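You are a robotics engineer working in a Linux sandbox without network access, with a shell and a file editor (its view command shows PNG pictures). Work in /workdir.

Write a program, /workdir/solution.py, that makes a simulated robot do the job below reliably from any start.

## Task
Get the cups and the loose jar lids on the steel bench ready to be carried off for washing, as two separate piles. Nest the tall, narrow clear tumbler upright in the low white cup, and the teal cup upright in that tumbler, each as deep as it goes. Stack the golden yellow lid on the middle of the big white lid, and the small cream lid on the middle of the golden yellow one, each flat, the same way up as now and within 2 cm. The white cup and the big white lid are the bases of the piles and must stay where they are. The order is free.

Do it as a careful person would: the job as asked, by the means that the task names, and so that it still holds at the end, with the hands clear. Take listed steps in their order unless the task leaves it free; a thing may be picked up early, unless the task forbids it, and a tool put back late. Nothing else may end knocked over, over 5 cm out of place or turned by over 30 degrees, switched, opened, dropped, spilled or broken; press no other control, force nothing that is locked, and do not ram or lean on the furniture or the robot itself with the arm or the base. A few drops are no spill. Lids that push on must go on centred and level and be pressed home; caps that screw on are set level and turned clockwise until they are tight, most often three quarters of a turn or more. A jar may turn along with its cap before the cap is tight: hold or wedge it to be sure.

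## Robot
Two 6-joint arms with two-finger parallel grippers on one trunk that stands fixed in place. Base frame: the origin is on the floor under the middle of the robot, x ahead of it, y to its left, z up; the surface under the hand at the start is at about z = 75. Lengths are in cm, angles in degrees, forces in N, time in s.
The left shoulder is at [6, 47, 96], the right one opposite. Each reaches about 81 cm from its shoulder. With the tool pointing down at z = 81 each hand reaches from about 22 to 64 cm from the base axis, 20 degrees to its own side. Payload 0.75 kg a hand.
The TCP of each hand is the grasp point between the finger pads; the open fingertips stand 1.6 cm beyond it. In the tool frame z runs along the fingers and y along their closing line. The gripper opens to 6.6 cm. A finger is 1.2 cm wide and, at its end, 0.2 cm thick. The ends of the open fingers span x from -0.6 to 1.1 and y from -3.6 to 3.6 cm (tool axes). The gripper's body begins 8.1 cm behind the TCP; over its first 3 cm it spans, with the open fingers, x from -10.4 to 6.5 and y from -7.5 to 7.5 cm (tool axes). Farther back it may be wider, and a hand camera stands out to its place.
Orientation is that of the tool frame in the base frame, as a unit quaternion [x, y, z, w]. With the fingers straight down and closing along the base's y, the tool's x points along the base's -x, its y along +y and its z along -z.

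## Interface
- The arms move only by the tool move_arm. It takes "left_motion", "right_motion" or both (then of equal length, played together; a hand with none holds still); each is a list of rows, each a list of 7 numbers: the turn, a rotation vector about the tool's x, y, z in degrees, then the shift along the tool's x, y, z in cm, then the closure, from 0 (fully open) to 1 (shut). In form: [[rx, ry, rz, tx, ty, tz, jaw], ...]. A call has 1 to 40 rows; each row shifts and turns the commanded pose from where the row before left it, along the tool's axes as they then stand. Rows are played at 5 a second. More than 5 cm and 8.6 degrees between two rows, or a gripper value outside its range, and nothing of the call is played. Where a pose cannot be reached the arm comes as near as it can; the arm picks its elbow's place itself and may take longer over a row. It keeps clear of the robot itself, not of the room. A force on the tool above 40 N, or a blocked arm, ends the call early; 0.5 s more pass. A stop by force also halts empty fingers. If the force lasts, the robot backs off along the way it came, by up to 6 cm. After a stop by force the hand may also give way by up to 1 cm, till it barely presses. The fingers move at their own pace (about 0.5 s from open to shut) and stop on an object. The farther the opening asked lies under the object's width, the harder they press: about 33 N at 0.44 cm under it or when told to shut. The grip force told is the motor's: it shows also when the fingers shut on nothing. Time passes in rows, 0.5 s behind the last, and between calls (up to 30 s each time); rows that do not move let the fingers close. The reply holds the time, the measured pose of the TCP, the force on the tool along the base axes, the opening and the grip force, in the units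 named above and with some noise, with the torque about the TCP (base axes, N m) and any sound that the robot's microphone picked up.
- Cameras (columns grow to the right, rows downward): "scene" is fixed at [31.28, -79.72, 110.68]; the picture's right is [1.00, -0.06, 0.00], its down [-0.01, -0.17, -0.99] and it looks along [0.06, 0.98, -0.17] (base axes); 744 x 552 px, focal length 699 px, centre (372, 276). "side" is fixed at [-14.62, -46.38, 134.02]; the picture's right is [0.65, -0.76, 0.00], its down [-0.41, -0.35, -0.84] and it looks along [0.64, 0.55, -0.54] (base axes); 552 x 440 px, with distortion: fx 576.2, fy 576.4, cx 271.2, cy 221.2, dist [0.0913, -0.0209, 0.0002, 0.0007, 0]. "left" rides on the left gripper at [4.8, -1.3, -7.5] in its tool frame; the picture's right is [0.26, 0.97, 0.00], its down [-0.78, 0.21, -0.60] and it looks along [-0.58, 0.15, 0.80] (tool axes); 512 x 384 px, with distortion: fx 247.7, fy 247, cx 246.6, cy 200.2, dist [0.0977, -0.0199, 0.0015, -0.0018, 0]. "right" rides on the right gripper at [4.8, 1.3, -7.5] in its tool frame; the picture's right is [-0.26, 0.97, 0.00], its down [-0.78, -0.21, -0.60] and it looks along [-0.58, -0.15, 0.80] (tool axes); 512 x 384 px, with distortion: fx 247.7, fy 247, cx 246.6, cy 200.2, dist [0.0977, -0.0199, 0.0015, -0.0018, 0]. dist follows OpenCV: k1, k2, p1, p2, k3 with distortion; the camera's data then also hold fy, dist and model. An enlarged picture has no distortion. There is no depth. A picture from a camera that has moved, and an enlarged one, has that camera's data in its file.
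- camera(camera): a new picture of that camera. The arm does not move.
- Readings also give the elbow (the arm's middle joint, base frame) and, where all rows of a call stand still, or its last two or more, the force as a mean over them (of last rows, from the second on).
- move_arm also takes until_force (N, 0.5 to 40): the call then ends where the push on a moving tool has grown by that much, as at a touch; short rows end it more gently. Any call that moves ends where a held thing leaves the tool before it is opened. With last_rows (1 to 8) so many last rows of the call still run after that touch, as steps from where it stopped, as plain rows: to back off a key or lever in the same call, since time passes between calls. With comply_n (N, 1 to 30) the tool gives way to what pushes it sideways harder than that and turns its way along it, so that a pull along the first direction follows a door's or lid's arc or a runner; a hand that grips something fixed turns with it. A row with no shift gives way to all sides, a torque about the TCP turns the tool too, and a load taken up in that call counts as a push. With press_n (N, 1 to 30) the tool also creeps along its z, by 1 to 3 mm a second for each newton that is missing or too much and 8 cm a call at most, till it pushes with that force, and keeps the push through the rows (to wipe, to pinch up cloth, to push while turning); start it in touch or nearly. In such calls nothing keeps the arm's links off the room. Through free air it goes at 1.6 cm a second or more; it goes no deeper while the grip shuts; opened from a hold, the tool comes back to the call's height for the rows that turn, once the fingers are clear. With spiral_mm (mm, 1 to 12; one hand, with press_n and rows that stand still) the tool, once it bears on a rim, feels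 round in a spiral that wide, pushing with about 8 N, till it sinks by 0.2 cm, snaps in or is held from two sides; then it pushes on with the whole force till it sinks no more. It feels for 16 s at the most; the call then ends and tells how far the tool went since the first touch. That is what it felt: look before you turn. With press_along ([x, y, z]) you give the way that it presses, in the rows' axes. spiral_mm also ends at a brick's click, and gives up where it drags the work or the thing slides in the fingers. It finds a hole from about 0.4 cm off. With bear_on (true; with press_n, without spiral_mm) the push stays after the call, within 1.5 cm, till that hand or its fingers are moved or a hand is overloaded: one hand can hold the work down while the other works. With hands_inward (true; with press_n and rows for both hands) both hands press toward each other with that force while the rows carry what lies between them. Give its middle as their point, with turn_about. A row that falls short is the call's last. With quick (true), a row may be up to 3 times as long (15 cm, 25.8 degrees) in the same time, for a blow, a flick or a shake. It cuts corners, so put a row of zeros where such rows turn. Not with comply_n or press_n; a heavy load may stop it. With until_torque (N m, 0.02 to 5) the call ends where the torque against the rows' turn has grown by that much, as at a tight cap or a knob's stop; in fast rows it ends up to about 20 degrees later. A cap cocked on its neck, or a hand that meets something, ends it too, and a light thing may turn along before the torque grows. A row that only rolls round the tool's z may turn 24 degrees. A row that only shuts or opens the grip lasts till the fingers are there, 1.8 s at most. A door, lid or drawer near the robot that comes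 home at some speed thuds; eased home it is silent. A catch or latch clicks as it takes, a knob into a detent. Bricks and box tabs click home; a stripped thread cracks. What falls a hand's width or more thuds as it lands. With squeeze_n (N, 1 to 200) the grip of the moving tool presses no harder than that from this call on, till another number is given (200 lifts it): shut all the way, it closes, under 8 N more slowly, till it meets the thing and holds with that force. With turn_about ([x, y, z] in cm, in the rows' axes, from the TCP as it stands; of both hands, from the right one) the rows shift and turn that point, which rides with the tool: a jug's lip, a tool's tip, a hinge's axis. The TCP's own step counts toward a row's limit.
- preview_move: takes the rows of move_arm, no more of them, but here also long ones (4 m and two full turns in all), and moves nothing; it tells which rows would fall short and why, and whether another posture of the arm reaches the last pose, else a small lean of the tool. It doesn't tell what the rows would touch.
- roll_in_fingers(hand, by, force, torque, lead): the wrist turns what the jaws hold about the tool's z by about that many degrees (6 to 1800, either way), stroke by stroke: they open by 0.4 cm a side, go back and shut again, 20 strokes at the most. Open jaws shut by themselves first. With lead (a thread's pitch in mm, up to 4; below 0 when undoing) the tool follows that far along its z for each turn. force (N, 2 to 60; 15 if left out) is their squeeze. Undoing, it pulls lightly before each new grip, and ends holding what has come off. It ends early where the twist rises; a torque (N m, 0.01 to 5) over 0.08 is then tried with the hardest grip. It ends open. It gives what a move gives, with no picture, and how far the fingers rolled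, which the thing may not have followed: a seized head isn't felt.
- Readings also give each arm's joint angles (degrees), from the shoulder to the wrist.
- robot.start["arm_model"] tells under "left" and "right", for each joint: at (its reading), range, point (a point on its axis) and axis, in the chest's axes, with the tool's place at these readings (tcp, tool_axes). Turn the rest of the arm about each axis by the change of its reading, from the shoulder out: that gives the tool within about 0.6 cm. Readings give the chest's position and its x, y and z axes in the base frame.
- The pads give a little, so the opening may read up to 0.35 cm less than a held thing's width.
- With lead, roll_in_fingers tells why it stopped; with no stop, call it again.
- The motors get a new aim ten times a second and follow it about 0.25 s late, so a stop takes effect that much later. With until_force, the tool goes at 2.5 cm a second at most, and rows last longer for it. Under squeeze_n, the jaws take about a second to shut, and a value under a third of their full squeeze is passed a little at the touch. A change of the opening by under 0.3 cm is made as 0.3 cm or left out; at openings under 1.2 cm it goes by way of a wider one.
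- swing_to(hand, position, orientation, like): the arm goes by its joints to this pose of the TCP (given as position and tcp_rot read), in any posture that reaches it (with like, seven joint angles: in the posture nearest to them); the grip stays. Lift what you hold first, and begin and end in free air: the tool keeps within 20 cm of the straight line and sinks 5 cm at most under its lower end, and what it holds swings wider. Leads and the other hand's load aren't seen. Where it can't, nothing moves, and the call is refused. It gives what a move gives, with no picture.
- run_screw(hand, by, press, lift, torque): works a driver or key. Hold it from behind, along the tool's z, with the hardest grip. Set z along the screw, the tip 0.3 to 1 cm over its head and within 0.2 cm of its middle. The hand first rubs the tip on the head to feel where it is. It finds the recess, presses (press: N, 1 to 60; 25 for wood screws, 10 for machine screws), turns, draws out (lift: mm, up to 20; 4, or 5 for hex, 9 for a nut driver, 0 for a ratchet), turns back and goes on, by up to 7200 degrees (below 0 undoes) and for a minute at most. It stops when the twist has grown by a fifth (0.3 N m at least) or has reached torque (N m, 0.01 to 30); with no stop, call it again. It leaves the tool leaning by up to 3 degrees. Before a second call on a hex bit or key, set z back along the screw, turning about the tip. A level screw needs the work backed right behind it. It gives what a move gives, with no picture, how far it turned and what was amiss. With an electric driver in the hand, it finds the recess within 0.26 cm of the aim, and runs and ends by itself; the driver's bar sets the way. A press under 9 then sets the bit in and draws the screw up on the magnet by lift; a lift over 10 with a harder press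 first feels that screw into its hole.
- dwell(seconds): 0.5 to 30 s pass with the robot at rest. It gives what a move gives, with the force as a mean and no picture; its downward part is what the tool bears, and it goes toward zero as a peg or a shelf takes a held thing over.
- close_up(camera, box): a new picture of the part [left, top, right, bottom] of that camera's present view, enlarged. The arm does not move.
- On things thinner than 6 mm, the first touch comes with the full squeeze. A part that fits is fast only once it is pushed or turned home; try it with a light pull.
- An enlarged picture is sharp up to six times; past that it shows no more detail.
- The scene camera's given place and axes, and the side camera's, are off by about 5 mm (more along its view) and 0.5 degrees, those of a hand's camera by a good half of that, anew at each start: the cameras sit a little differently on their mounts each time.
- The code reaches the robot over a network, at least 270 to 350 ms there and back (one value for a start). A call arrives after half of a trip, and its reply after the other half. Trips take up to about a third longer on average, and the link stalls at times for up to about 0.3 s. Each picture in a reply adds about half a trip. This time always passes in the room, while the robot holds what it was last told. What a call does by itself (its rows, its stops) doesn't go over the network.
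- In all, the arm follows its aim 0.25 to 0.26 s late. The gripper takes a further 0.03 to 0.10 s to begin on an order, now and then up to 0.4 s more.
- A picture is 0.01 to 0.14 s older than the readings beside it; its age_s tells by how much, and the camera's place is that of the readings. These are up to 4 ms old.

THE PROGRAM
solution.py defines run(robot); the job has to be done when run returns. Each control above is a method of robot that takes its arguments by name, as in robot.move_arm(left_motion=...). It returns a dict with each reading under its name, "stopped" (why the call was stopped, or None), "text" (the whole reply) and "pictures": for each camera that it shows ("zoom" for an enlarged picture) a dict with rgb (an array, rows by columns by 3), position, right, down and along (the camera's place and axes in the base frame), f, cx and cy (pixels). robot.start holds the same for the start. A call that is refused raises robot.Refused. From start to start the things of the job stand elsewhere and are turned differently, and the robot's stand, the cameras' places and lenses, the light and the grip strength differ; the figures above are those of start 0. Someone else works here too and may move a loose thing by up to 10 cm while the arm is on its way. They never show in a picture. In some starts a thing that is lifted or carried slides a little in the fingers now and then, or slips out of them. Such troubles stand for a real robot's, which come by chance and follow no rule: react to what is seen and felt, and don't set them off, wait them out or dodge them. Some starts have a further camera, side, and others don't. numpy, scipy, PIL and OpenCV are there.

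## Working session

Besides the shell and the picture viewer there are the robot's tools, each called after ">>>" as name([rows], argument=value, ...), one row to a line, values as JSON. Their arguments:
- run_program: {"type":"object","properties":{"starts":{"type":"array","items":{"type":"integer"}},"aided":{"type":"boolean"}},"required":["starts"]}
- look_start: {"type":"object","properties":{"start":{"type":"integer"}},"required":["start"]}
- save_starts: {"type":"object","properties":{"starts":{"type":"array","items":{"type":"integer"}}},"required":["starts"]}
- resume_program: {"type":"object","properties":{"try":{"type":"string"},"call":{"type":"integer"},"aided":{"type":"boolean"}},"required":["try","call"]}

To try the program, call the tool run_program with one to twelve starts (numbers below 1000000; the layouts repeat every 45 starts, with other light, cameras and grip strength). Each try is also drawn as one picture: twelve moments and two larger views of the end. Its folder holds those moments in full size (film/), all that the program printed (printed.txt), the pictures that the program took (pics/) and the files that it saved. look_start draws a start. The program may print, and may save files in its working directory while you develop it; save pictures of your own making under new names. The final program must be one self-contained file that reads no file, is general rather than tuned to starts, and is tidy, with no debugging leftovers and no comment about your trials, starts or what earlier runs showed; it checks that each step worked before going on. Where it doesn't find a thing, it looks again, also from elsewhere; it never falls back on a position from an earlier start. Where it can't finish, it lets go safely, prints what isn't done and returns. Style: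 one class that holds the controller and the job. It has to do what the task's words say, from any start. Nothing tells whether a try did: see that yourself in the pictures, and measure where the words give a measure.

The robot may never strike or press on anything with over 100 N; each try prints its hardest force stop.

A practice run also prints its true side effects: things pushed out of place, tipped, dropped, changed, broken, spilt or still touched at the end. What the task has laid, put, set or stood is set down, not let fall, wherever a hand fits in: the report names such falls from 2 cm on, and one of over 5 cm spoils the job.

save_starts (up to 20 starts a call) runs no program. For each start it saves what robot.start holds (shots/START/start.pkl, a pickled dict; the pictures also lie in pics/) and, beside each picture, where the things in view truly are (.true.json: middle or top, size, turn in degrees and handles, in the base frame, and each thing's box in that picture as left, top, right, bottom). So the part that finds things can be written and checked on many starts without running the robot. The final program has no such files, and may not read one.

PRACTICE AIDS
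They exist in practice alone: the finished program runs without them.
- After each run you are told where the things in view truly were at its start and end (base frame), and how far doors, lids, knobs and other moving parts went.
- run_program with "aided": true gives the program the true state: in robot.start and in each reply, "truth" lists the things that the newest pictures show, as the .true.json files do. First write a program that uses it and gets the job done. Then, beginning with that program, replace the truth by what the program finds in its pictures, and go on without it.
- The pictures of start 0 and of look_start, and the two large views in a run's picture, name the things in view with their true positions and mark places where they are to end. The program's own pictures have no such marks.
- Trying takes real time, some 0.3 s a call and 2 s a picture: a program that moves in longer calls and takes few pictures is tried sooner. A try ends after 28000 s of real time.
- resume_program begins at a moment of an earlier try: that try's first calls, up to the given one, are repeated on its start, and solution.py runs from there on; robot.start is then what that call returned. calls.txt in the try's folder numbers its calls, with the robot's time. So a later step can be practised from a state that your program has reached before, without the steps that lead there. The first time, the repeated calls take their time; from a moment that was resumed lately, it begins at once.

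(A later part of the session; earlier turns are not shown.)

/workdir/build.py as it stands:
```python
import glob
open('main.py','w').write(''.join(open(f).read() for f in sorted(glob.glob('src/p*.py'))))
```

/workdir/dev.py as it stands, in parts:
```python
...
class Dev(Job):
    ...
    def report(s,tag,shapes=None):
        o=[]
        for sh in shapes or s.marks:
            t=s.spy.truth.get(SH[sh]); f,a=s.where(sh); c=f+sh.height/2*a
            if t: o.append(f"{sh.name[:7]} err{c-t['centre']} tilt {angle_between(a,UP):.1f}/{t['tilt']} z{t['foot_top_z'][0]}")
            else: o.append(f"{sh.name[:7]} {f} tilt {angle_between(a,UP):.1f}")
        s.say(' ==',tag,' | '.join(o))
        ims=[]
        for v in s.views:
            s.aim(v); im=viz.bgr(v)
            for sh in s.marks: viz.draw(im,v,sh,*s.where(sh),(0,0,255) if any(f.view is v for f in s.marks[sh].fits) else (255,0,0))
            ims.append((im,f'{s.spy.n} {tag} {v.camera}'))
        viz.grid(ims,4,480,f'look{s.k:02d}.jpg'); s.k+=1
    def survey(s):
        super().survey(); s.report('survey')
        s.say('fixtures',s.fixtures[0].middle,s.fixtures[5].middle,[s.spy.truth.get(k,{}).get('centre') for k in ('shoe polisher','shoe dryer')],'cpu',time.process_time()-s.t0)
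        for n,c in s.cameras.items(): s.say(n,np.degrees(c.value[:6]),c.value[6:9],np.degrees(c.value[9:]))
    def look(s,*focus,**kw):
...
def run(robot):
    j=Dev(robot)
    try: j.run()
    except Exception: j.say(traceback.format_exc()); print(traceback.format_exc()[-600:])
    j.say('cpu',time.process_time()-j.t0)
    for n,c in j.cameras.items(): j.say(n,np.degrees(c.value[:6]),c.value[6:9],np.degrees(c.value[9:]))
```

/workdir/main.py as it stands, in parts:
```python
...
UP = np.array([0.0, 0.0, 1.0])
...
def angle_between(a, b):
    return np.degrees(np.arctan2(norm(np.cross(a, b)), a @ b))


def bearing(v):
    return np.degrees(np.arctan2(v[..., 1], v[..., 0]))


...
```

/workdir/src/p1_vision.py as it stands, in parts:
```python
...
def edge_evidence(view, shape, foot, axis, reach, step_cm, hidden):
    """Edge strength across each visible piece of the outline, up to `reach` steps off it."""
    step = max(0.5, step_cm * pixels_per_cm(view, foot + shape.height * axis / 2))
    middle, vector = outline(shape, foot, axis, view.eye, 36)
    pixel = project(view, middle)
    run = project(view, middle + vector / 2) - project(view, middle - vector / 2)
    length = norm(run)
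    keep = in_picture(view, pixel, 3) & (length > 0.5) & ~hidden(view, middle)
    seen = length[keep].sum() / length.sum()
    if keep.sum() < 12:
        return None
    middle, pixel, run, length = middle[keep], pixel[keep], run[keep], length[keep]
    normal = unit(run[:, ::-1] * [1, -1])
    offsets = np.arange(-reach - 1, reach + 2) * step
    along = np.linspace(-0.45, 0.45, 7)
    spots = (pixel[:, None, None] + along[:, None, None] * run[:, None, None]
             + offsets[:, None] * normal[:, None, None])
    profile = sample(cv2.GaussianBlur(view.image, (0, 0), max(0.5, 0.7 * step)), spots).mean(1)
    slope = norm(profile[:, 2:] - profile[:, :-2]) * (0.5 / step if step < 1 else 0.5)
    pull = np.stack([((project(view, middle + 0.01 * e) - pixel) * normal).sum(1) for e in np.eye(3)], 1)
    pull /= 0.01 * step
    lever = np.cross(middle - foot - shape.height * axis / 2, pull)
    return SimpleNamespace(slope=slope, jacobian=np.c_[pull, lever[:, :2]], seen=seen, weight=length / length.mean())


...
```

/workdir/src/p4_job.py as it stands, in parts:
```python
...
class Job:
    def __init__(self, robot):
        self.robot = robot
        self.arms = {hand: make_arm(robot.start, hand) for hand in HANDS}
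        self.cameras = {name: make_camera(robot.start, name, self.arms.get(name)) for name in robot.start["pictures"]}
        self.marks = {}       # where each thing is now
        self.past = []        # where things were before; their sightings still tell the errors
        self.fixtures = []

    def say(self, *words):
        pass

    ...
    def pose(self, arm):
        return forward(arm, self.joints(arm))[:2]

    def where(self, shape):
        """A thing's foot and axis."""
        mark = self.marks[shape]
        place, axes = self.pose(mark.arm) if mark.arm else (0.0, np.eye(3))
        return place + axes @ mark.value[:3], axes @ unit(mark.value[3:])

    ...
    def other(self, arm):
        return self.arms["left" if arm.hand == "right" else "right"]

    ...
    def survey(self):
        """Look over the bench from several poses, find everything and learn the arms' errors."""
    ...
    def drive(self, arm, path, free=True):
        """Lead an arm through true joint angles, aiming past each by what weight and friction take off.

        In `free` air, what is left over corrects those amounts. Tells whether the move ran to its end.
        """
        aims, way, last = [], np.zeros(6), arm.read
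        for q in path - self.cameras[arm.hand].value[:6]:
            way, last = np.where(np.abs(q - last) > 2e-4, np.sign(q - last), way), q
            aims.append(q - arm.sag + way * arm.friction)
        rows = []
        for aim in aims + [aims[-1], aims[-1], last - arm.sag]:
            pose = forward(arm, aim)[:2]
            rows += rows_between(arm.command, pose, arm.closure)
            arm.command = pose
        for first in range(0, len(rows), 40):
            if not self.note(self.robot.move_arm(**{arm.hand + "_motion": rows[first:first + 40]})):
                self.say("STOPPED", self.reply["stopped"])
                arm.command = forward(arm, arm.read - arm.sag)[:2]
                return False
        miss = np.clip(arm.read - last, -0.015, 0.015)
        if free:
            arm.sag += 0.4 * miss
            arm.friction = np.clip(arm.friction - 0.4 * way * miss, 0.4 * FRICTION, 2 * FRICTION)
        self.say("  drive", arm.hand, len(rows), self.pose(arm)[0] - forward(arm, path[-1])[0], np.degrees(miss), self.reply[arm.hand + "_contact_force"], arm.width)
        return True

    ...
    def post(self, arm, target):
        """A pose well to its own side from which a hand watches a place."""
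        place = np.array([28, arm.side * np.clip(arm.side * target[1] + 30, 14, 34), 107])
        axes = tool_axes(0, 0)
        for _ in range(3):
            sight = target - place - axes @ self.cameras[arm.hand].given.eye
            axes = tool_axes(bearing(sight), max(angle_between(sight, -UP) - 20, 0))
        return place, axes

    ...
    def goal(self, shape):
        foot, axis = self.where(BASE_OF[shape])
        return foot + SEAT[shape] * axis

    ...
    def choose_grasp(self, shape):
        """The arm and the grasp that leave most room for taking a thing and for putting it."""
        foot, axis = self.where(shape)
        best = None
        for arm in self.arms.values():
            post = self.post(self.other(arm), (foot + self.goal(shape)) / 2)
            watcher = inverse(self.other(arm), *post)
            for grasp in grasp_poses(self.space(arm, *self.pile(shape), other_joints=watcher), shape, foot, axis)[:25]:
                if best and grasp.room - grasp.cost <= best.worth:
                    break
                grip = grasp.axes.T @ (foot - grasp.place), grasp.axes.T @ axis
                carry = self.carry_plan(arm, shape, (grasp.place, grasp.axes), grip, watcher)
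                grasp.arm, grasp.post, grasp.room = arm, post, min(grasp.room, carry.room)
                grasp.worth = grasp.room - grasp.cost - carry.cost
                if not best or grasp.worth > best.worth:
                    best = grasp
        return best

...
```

View /workdir/runs/007_start0/film.png

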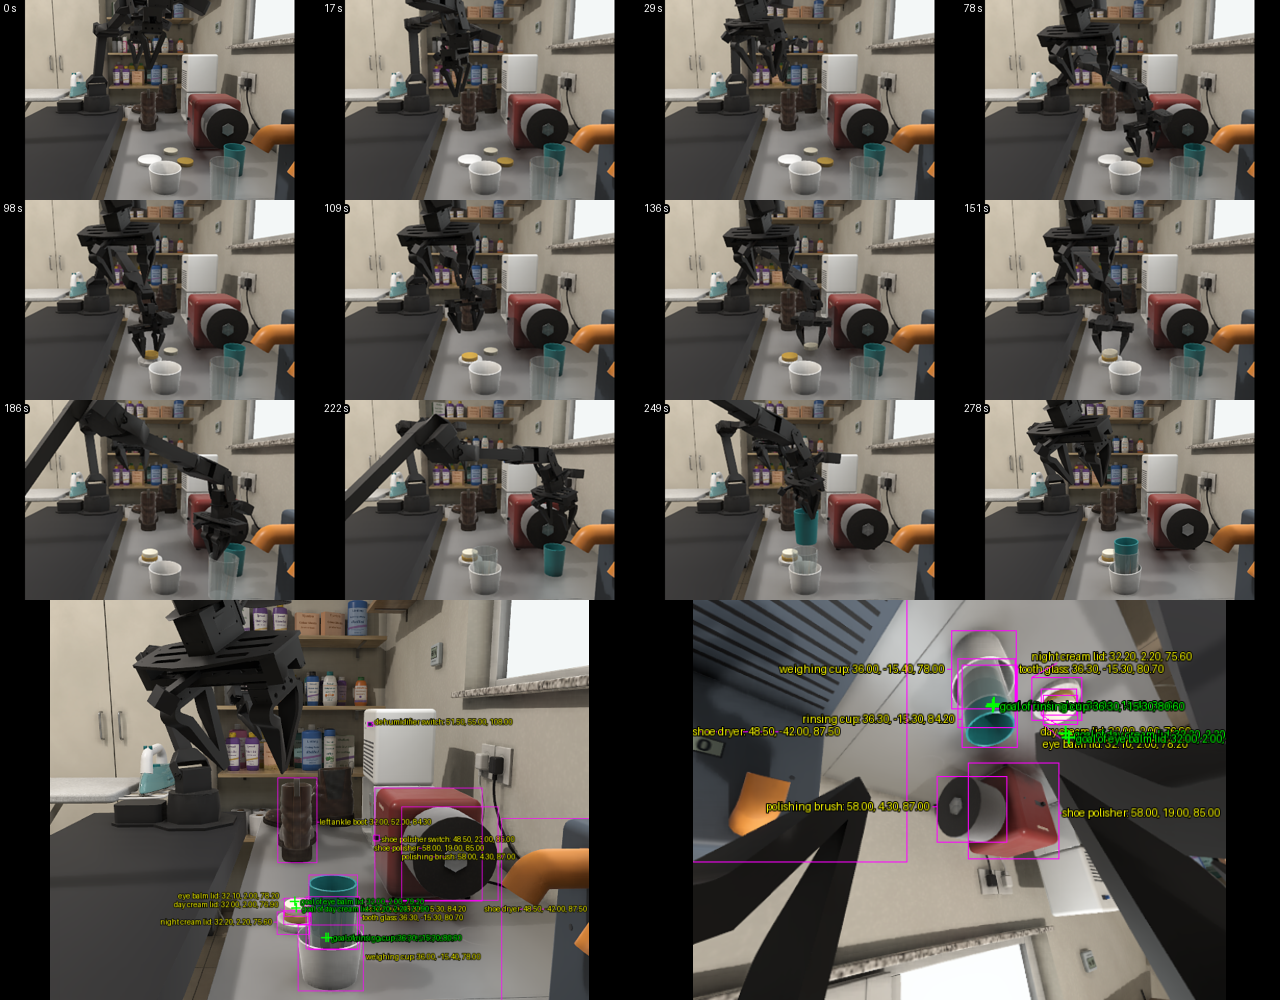

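```bash
cd /workdir && grep -v -e "  follow" -e hypothesis -e "  drive" runs/007_start0/log.txt | cut -c1-260
```

```text
 20    32  == survey teal cu err[ 0.91 -0.03 -0.05] tilt 0.0/0 z75.0 | golden  err[ 0.93 -0.02  0.03] tilt 0.0/0 z75.0 | white c err[ 0.79  0.04 -0.  ] tilt 0.0/0 z75.0 | white l err[0.91 0.04 0.02] tilt 0.0/0 z75.0 | cream l err[ 0.98 -0.    0.03] tilt 0.0/0 
 20    32 fixtures [61.5 21.  85. ] [ 58.  -43.5  94.5] [[58.0, 19.0, 85.0], [48.5, -42.0, 87.5]] cpu 49.58
 20    32 scene [0. 0. 0. 0. 0. 0.] [ 0.28 -0.41  0.3 ] [-0.    0.15 -0.03]
 20    32 right [-1.68 -0.29 -0.07  3.93 -0.76  1.1 ] [-0.03 -0.06  0.35] [ 0.15  0.04 -0.02]
 20    32 left [ 0.68 -0.06 -0.8  -1.59 -0.46  1.34] [ 0.44  0.05 -0.3 ] [-0.2   0.03  0.  ]
 20    32 side [0. 0. 0. 0. 0. 0.] [0.33 0.33 0.18] [0.23 0.14 0.22]
 20    32 TAKE golden lid left 2.96 -50.40 10.00 [0.13 0.   2.04]
 20    32  travel right [ 28.   -28.99 107.  ] 6.00
 21    67  travel left [44.23  0.82 85.96] 4.36
 26    73  == look golden  err[ 0.91 -0.09  0.03] tilt 0.0/0 z75.0
 29    82  grip left 1.00 5.40 32.80 [15.4, -19.3, 4.4]
 34    84  == look golden  err[ 0.91 -0.13 -0.12] tilt 2.5/2 z75.1
 34    84 PUT golden lid 3.00 0.00
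 39    91  == look golden  err[ 0.81 -0.11 -0.07] tilt 0.1/0 z77.3 | white l err[ 0.82 -0.09  0.02] tilt 0.0/0 z75.0
 39    91  off [0.09 0.38 0.16]
 45   104  grip left 0.00 6.60 0.00 [4.9, -8.8, 0.0]
 51   109  == look golden  err[ 0.9  -0.21  0.01] tilt 0.3/0 z76.3 | white l err[ 0.78 -0.31  0.02] tilt 0.0/0 z75.0
 51   109 TAKE cream lid left 3.00 -106.78 0.01 [-0.    0.    1.95]
 51   109  travel right [ 28.   -24.21 107.  ] 6.00
 52   115  travel left [41.    9.79 85.95] 3.05
 57   120  == look cream l err[ 0.8  -0.08  0.02] tilt 0.0/0 z75.0
 62   134  grip left 1.00 5.20 33.60 [0.9, -0.5, -0.4]
 67   136  == look cream l err[ 0.74 -0.15 -0.03] tilt 2.8/3 z76.9
 67   136 PUT cream lid 3.00 0.00
 72   143  == look cream l err[ 0.75 -0.21 -0.07] tilt 0.7/0 z78.8 | golden  err[ 0.78 -0.13  0.07] tilt 0.4/0 z76.3
 72   143  off [ 0.07 -0.06  0.41]
 75   151  grip left 0.00 6.60 0.00 [-0.7, 0.6, -0.3]
 81   156  == look cream l err[ 0.8  -0.15  0.03] tilt 0.7/0 z77.6 | golden  err[ 0.8  -0.19  0.07] tilt 0.4/0 z76.3
 81   156 TAKE clear tumbler right 3.00 28.28 0.02 [ 0.   -3.27 10.1 ]
 81   156  travel left [ 28.  14. 107.] 6.00
 82   164  travel right [ 49.27 -20.    94.11] 6.00
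 87   169  == look clear t err[ 0.64 -0.17 -0.04] tilt 0.0/0 z75.0
 93   184  grip right 1.00 0.42 33.20 [0.2, 0.1, 0.0]
 98   186  == look clear t err[ 0.55 -0.22  0.14] tilt 1.2/2 z76.4
 98   186 PUT clear tumbler 3.00 0.00
103   194  == look clear t err[ 0.64 -0.05 -0.  ] tilt 0.7/1 z82.2 | white c err[ 0.68 -0.06 -0.  ] tilt 0.1/0 z75.0
103   194  off [ 0.01 -0.05  0.45]
108   208  grip right 0.70 2.02 0.10 [1.3, 4.1, -1.9]
114   212  == look clear t err[ 0.68 -0.1  -0.06] tilt 0.3/0 z75.4 | white c err[ 0.68 -0.06 -0.  ] tilt 0.1/0 z75.0
114   212 TAKE teal cup right 3.00 21.89 19.96 [2.7  2.98 8.07]
114   212  travel left [ 28.    18.55 107.  ] 6.00
115   218  travel right [ 58.11 -10.88  92.21] 4.31
120   222  == look teal cu err[ 0.62 -0.14 -0.05] tilt 0.1/0 z75.0
126   238  grip right 1.00 0.26 32.80 [7.5, 5.9, -0.8]
131   240  == look teal cu err[ 0.56 -0.12  0.03] tilt 3.7/4 z76.7
131   240 PUT teal cup 3.00 0.00
136   249  == look teal cu err[ 0.55 -0.07 -0.11] tilt 1.6/1 z88.2 | clear t err[ 0.61 -0.11 -0.07] tilt 0.2/0 z75.4
136   249  off [0.35 0.08 1.56]
140   262  grip right 0.70 2.02 0.00 [-2.2, -4.6, 0.4]
146   267  == look teal cu err[ 0.61 -0.07 -0.08] tilt 0.3/1 z79.9 | clear t err[ 0.32 -0.21 -0.07] tilt 0.2/0 z75.4
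146   267  travel right [ 28. -34. 107.] 6.00
147   276  travel left [ 28.  25. 107.] 6.00
148   278 cpu 72.51
148   278 scene [0. 0. 0. 0. 0. 0.] [ 0.35 -0.53  0.28] [-0.01  0.16 -0.27]
148   278 right [-1.61 -0.05 -0.27  4.   -0.5   1.17] [ 0.11 -0.12  0.31] [ 0.17  0.24 -0.03]
148   278 left [ 0.6  -0.28 -0.05 -1.71 -1.05  1.08] [ 0.6  -0.07 -0.34] [-0.21  0.27 -0.  ]
148   278 side [0. 0. 0. 0. 0. 0.] [0.46 0.48 0.2 ] [0.38 0.03 0.17]
```

```bash
cd /workdir && grep -e "  drive" -e grip -e TAKE -e PUT runs/007_start0/log.txt | cut -c1-170; ls runs/007_start0 runs/007_start0/film
```

```text
  1     2   drive left 4 [ 0.04 -0.07  0.26] [-0.06  0.02 -0.56  0.14  0.07 -0.01] [12.9, -22.1, 12.6] 6.60
  3     5   drive right 4 [0.04 0.02 0.09] [ 0.03  0.05 -0.23 -0.07  0.09  0.02] [-0.4, 0.3, -7.4] 6.60
  9    11   drive right 8 [-0.1  -0.07 -0.27] [-0.07  0.07  0.39  0.22  0.06 -0.33] [-1.5, -0.6, -1.8] 6.60
 11    17   drive right 21 [-0.01 -0.06  0.11] [-0.05 -0.19  0.03  0.01  0.05 -0.01] [1.0, 1.2, 0.4] 6.60
 13    20   drive right 10 [-0.15 -0.03  0.42] [ 0.35 -0.7  -0.09 -0.29  0.01  0.55] [-2.5, -4.2, -5.5] 6.60
 15    23   drive left 8 [ 0.13  0.12 -0.41] [ 0.16  0.5  -0.04  0.1   0.23  0.13] [-10.9, 11.9, -9.7] 6.60
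 17    29   drive left 21 [-0.04 -0.1   0.15] [-0.12 -0.16 -0.08 -0.02 -0.12 -0.05] [2.2, -2.6, -0.2] 6.60
 19    32   drive left 10 [-0.22  0.02  0.35] [-0.44 -0.72  0.03  0.26  0.02 -0.53] [0.3, -2.0, 1.3] 6.60
 20    32 TAKE golden lid left 2.96 -50.40 10.00 [0.13 0.   2.04]
 21    67   drive right 16 [-0.   -0.14  0.01] [-0.09 -0.3   0.2  -0.23 -0.14  0.18] [3.0, -1.1, 0.5] 6.60
 22    73   drive left 26 [-0.04  0.23 -0.16] [0.07 0.03 0.18 0.13 0.35 0.1 ] [-12.8, 14.9, 0.7] 6.60
 27    78   drive left 7 [-0.04 -0.04  0.01] [ 0.01  0.02 -0.07 -0.22  0.07 -0.11] [0.1, -1.6, 1.7] 6.60
 28    80   drive left 8 [ 0.02  0.   -0.05] [ 0.06  0.01  0.08 -0.16 -0.17  0.19] [-1.5, 1.5, 1.8] 6.60
 29    82  grip left 1.00 5.40 32.80 [15.4, -19.3, 4.4]
 30    84   drive left 8 [-0.4   0.5  -1.99] [ 0.02  0.86  0.52 -0.03 -0.38 -0.03] [10.3, -14.0, -5.9] 5.40
 34    84 PUT golden lid 3.00 0.00
 35    91   drive left 13 [ 0.07  0.12 -0.55] [ 0.07  0.63 -0.02  0.23 -0.31  0.07] [8.6, -16.1, -3.7] 5.40
 40    96   drive left 4 [-0.03  0.04  0.28] [-0.07 -0.48  0.32  0.25 -0.03 -0.17] [-0.7, -0.5, -0.7] 5.40
 41    98   drive left 4 [ 0.19  0.19 -0.1 ] [ 0.35  0.01  0.21 -0.21 -0.2   0.37] [2.1, -2.6, -1.4] 5.40
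 42    99   drive left 4 [ 0.22 -0.22  0.33] [ 0.12  0.02 -0.76 -0.14  0.52  0.11] [6.1, -10.8, -1.0] 5.40
 43   101   drive left 4 [-0.03 -0.13  0.04] [-0.12  0.03 -0.13  0.06 -0.05 -0.26] [6.1, -9.8, -2.0] 5.40
 44   103   drive left 5 [-0.07 -0.05  0.09] [-0.09 -0.04 -0.14 -0.01  0.28 -0.1 ] [3.2, -3.3, 0.8] 5.40
 45   104  grip left 0.00 6.60 0.00 [4.9, -8.8, 0.0]
 46   107   drive left 7 [-0.03 -0.02 -0.21] [-0.06  0.33 -0.19  0.08  0.09 -0.17] [-0.2, 1.9, -1.7] 6.60
 47   109   drive left 8 [-0.09  0.04  0.2 ] [ 0.01 -0.3   0.1  -0.24  0.2   0.25] [-1.5, 3.8, -1.0] 6.60
 51   109 TAKE cream lid left 3.00 -106.78 0.01 [-0.    0.    1.95]
 52   115   drive right 6 [-0.04 -0.05  0.28] [-0.11 -0.4  -0.09  0.12  0.08 -0.42] [-2.5, 0.5, -0.2] 6.60
 53   120   drive left 23 [-0.02  0.1  -0.12] [-0.01  0.11  0.05  0.17  0.12 -0.14] [-6.6, 7.1, -4.3] 6.60
 58   126   drive left 7 [0.04 0.04 0.01] [ 0.01  0.02 -0.05  0.17  0.07 -0.08] [4.9, -4.3, -0.2] 6.60
 59   128   drive left 8 [-0.03  0.03 -0.15] [ 0.06  0.    0.34 -0.18 -0.5   0.2 ] [11.1, -12.6, -1.3] 6.58
 60   130   drive left 4 [-0.08  0.07 -0.13] [ 0.04  0.01  0.29 -0.16 -0.22  0.17] [1.0, -1.4, -2.3] 6.60
 61   132   drive left 4 [ 0.02 -0.03  0.06] [ 0.    0.04 -0.2  -0.03  0.22  0.08] [4.8, -5.3, -1.0] 6.60
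 62   134  grip left 1.00 5.20 33.60 [0.9, -0.5, -0.4]
 63   136   drive left 7 [-0.01 -0.01 -0.06] [-0.03  0.03  0.08  0.05 -0.17  0.06] [2.6, -4.1, -1.2] 5.20
 67   136 PUT cream lid 3.00 0.00
 68   143   drive left 13 [ 0.01  0.01 -0.2 ] [ 0.01  0.27 -0.1   0.02 -0.03 -0.14] [8.8, -14.7, -2.0] 5.20
 73   148   drive left 4 [-0.03 -0.09 -0.02] [-0.06  0.09 -0.13 -0.08 -0.04 -0.09] [0.1, -0.2, -2.4] 5.20
 74   150   drive left 5 [0.07 0.11 0.1 ] [ 0.06 -0.32  0.41  0.2  -0.26 -0.05] [-1.7, 3.4, -1.6] 5.20
 75   151  grip left 0.00 6.60 0.00 [-0.7, 0.6, -0.3]
 76   153   drive left 7 [-0.11  0.15 -0.23] [ 0.   -0.02  0.51 -0.07 -0.26  0.22] [-2.0, 1.7, -4.1] 6.60
 77   156   drive left 8 [ 0.21 -0.01  0.06] [ 0.18  0.07 -0.25  0.02 -0.03  0.03] [2.7, -1.6, -1.7] 6.60
 81   156 TAKE clear tumbler right 3.00 28.28 0.02 [ 0.   -3.27 10.1 ]
 82   164   drive left 18 [-0.3   0.19  0.6 ] [-0.17 -0.86  0.17 -0.05  0.19 -0.32] [-0.6, 1.4, -2.9] 6.60
 83   169   drive right 20 [ 0.05 -0.09 -0.33] [-0.15  0.31  0.1   0.1  -0.15  0.22] [-7.1, -5.0, -2.9] 6.60
 88   174   drive right 7 [-0.08  0.07 -0.32] [ 0.19  0.29  0.12 -0.18 -0.2   0.12] [-3.2, -2.7, 1.0] 6.60
 89   177   drive right 7 [-0.03  0.17 -0.1 ] [ 0.1   0.32 -0.38  0.22  0.22  0.02] [-1.8, -1.2, 1.5] 6.60
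 90   178   drive right 4 [-0.1  -0.13 -0.36] [ 0.    0.34  0.12 -0.18  0.06 -0.13] [-10.9, -6.7, -2.6] 6.60
 91   180   drive right 4 [ 0.05  0.12 -0.2 ] [ 0.04  0.25 -0.05  0.1  -0.36  0.17] [4.1, 1.8, -1.7] 6.60
 92   182   drive right 4 [-0.11 -0.02 -0.35] [ 0.    0.28  0.21  0.13 -0.18  0.12] [-1.2, -0.6, -1.8] 6.60
 93   184  grip right 1.00 0.42 33.20 [0.2, 0.1, 0.0]
 94   186   drive right 8 [-0.09 -0.05 -0.88] [ 0.02  0.86 -0.34 -0.03  0.27  0.  ] [2.1, 1.8, -4.9] 0.42
 98   186 PUT clear tumbler 3.00 0.00
 99   194   drive right 18 [ 0.02 -0.05 -0.12] [-0.08  0.05  0.15  0.03 -0.15 -0.39] [3.8, 4.6, -1.7] 0.42
104   199   drive right 5 [-0.02 -0.07  0.17] [-0.01 -0.26  0.08 -0.05  0.14  0.16] [1.3, 1.5, -0.5] 0.42
105   201   drive right 4 [-0.1   0.14 -0.08] [ 0.19  0.06  0.07  0.04 -0.23  0.  ] [-3.2, -3.6, -3.7] 0.42
106   203   drive right 4 [-0.04  0.02  0.11] [ 0.05 -0.06 -0.12  0.02  0.23  0.05] [0.2, -0.5, -2.2] 0.42
107   206   drive right 14 [-0.03  0.03 -0.05] [ 0.05  0.07 -0.    0.   -0.04  0.32] [3.9, 6.0, -1.3] 0.42
108   208  grip right 0.70 2.02 0.10 [1.3, 4.1, -1.9]
109   210   drive right 7 [ 0.02 -0.07  0.08] [-0.07 -0.17  0.11 -0.03  0.01 -0.35] [1.5, 2.8, -1.4] 2.02
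110   212   drive right 7 [-0.07 -0.14 -0.  ] [-0.1  -0.38  0.6   0.12 -0.35 -0.1 ] [-5.4, -8.1, -5.3] 6.60
114   212 TAKE teal cup right 3.00 21.89 19.96 [2.7  2.98 8.07]
115   218   drive left 5 [0.   0.05 0.49] [ 0.14 -0.53 -0.23 -0.21  0.02  0.18] [3.8, -5.5, 3.4] 6.60
116   222   drive right 16 [ 0.11 -0.1   0.12] [-0.13 -0.02 -0.16 -0.03  0.06 -0.25] [11.2, 6.5, 3.0] 6.60
121   228   drive right 8 [-0.12  0.05  0.12] [ 0.18  0.06 -0.39 -0.25  0.61  0.27] [-18.9, -14.7, -3.0] 6.60
122   230   drive right 8 [-0.08 -0.01 -0.6 ] [ 0.04  0.54  0.   -0.01 -0.15  0.18] [2.7, 3.5, -2.1] 6.60
123   232   drive right 5 [-0.12 -0.22 -0.73] [-0.07  0.39  0.5  -0.11 -0.21  0.13] [17.2, 13.1, -0.9] 6.60
124   234   drive right 5 [-0.19 -0.06 -0.76] [ 0.01  0.38  0.6   0.14 -0.42 -0.21] [24.4, 18.6, -2.2] 6.60
125   236   drive right 5 [ 0.06  0.03 -0.  ] [-0.    0.26 -0.5   0.    0.24  0.02] [-7.9, -5.4, -3.6] 6.60
126   238  grip right 1.00 0.26 32.80 [7.5, 5.9, -0.8]
127   240   drive right 7 [-0.06  0.03 -0.1 ] [-0.03  0.08 -0.01  0.3   0.05 -0.25] [-10.3, -7.0, -4.1] 0.22
131   240 PUT teal cup 3.00 0.00
132   249   drive right 24 [0.06 0.08 0.99] [ 0.2  -0.86 -0.37 -0.48  0.27  0.5 ] [2.9, 4.5, 1.4] 0.22
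137   255   drive right 7 [-0.01 -0.03  0.46] [-0.1  -0.69  0.11  0.24 -0.08 -0.15] [-2.1, -1.1, -2.6] 0.22
138   257   drive right 4 [-0.03 -0.07  0.11] [-0.01 -0.24  0.1  -0.09  0.05  0.27] [-2.6, -1.9, -3.5] 0.22
139   261   drive right 16 [0.26 0.1  0.79] [-0.06 -0.85 -0.29 -0.31  0.14  0.22] [-0.6, -1.9, 3.1] 0.22
140   262  grip right 0.70 2.02 0.00 [-2.2, -4.6, 0.4]
141   265   drive right 7 [0.04 0.05 0.41] [ 0.06 -0.42 -0.21 -0.13  0.29  0.11] [-1.0, -0.7, -1.3] 2.02
142   267   drive right 7 [0.2  0.07 0.19] [-0.22  0.03 -0.32  0.25 -0.12 -0.41] [4.8, 4.2, -1.2] 6.60
147   276   drive right 23 [-0.31 -0.01  0.51] [ 0.64 -0.86 -0.01 -0.62 -0.06  0.75] [-0.6, -2.7, 1.6] 6.60
148   278   drive left 8 [-0.32  0.12  0.2 ] [-0.29 -0.72  0.18  0.19  0.35 -0.26] [1.1, -2.3, 0.1] 6.60
runs/007_start0:
calls.txt
film
film.png
log.txt
look00.jpg
look01.jpg
look02.jpg
look03.jpg
look04.jpg
look05.jpg
look06.jpg
look07.jpg
look08.jpg
look09.jpg
look10.jpg
look11.jpg
look12.jpg
look13.jpg
look14.jpg
look15.jpg
look16.jpg
pics
printed.txt
solution.py

runs/007_start0/film:
00_0s.png
01_17s.png
02_29s.png
03_78s.png
04_98s.png
05_109s.png
06_136s.png
07_151s.png
08_186s.png
09_222s.png
10_249s.png
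11_278s.png
```

```bash
cd /workdir && python3 - <<'E'
import cv2,numpy as np
ims=[cv2.imread(f'runs/007_start0/look{k:02d}.jpg') for k in (2,3,10,11,14,15,16)]
ims=[np.pad(i,((0,0),(0,1920-i.shape[1]),(0,0))) for i in ims]
cv2.imwrite('view/a.jpg',cv2.resize(np.vstack(ims),None,fx=.75,fy=.75,interpolation=cv2.INTER_AREA))
E
```

```text
(no output)
```

View /workdir/view/a.jpg

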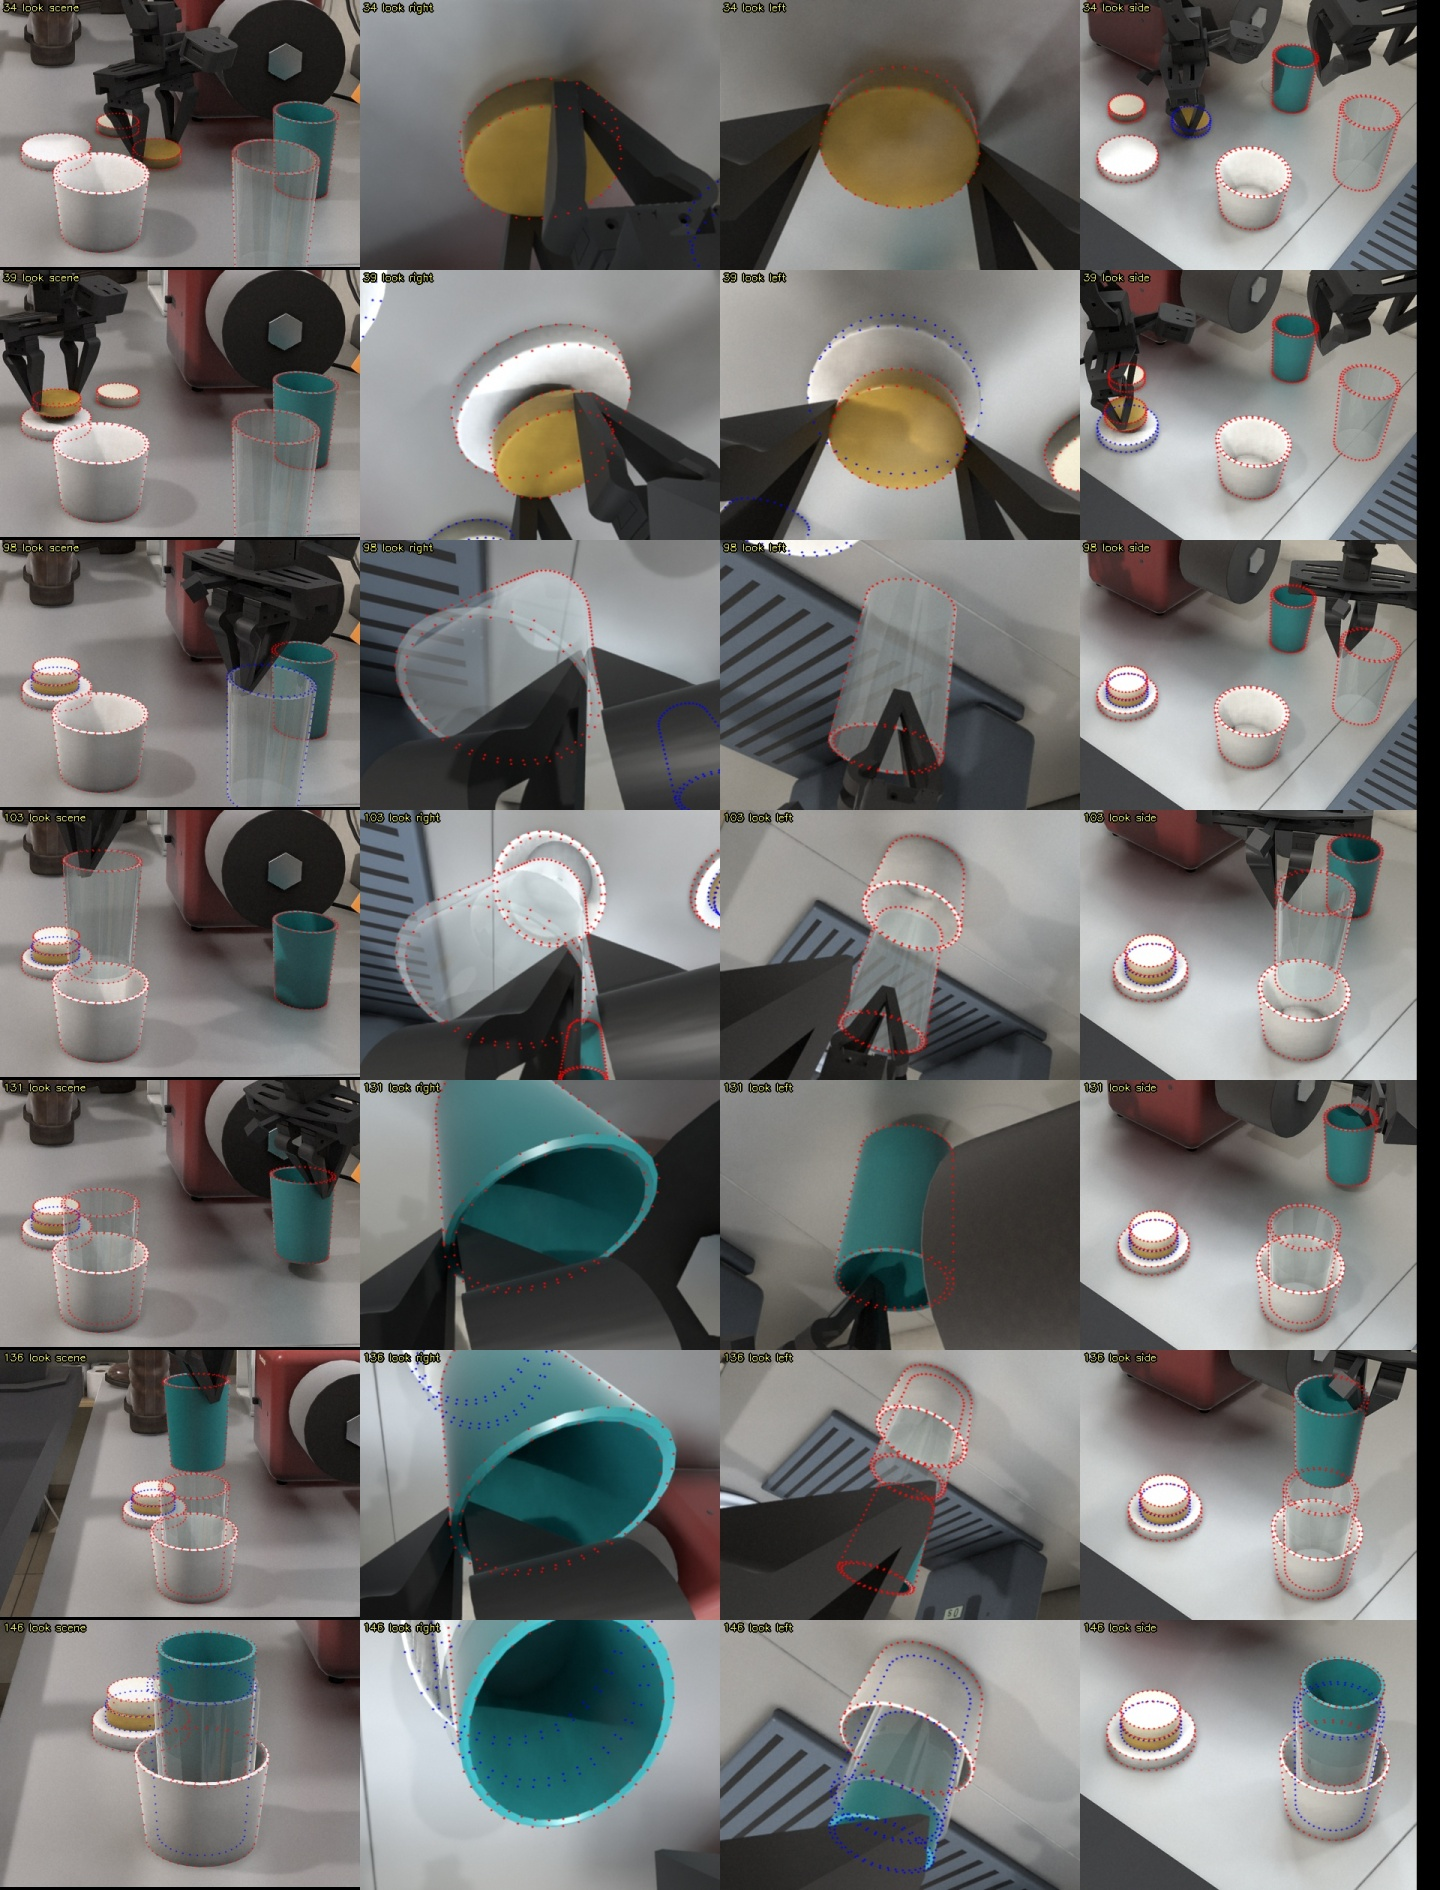

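```bash
cd /workdir && python3 - <<'E'
j=open('src/p4_job.py').read()
j=j.replace("max(angle_between(sight, -UP) - 20, 0)","max(angle_between(sight, -UP) - 12, 0)")
j=j.replace("post = self.post(self.other(arm), (foot + self.goal(shape)) / 2)","post = self.post(self.other(arm), (foot + self.goal(shape)) / 2 + shape.height * UP)")
j=j.replace("""        miss = np.clip(arm.read - last, -0.015, 0.015)
""","""        miss = np.clip(arm.read - last, -0.015, 0.015)
        self.drives.append(dict(hand=arm.hand, path=path - self.cameras[arm.hand].value[:6], aims=np.array(aims), rest=last - arm.sag, read=arm.read, before=before, way=way, free=free, held=[m.shape.name for m in self.marks.values() if m.arm is arm], reply={k: v for k, v in self.reply.items() if k.startswith(arm.hand) or k == "t"}))
""").replace("        aims, way, last = [], np.zeros(6), arm.read\n","        aims, way, last = [], np.zeros(6), arm.read\n        before = arm.read\n")
j=j.replace("        self.fixtures = []\n","        self.fixtures = []\n        self.drives = []\n")
open('src/p4_job.py','w').write(j)
v=open('src/p1_vision.py').read()
v=v.replace("""    seen = length[keep].sum() / length.sum()
    if keep.sum() < 12:
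        return None
""","""    if keep.sum() < 12:
        return None
    seen = length[keep].sum() / length.sum()
""")
open('src/p1_vision.py','w').write(v)
d=open('dev.py').read()
d=d.replace("""tilt {angle_between(a,UP):.1f}/{t['tilt']} z{t['foot_top_z'][0]}")""","""tilt {angle_between(a,UP):.1f}/{t['tilt']} z{t['foot_top_z'][0]} yaw {t['yaw']}"+(f" rel36 {(t['yaw']-bearing(-s.pose(s.marks[sh].arm)[1][:,0])+18)%36-18:.0f} w{s.marks[sh].arm.width} grip{s.marks[sh].value[:3]}" if s.marks[sh].arm else ''))""")
d=d.replace("""    j.say('cpu',""","""    pickle.dump(j.drives,open('drives.pkl','wb'))
    j.say('cpu',""")
d=d.replace("""        super().survey(); s.report('survey')
""","""        super().survey(); s.report('survey')
        pickle.dump(dict(views=[dict(vars(v),image=v.image.astype(np.uint8)) for v in s.views],truth=s.spy.truth,feet={k.name:s.where(k)[0] for k in s.marks}),open('survey.pkl','wb'))
""")
open('dev.py','w').write(d)
E
python3 build.py && python3 -c "import dev"
```

```text
(no output)
```

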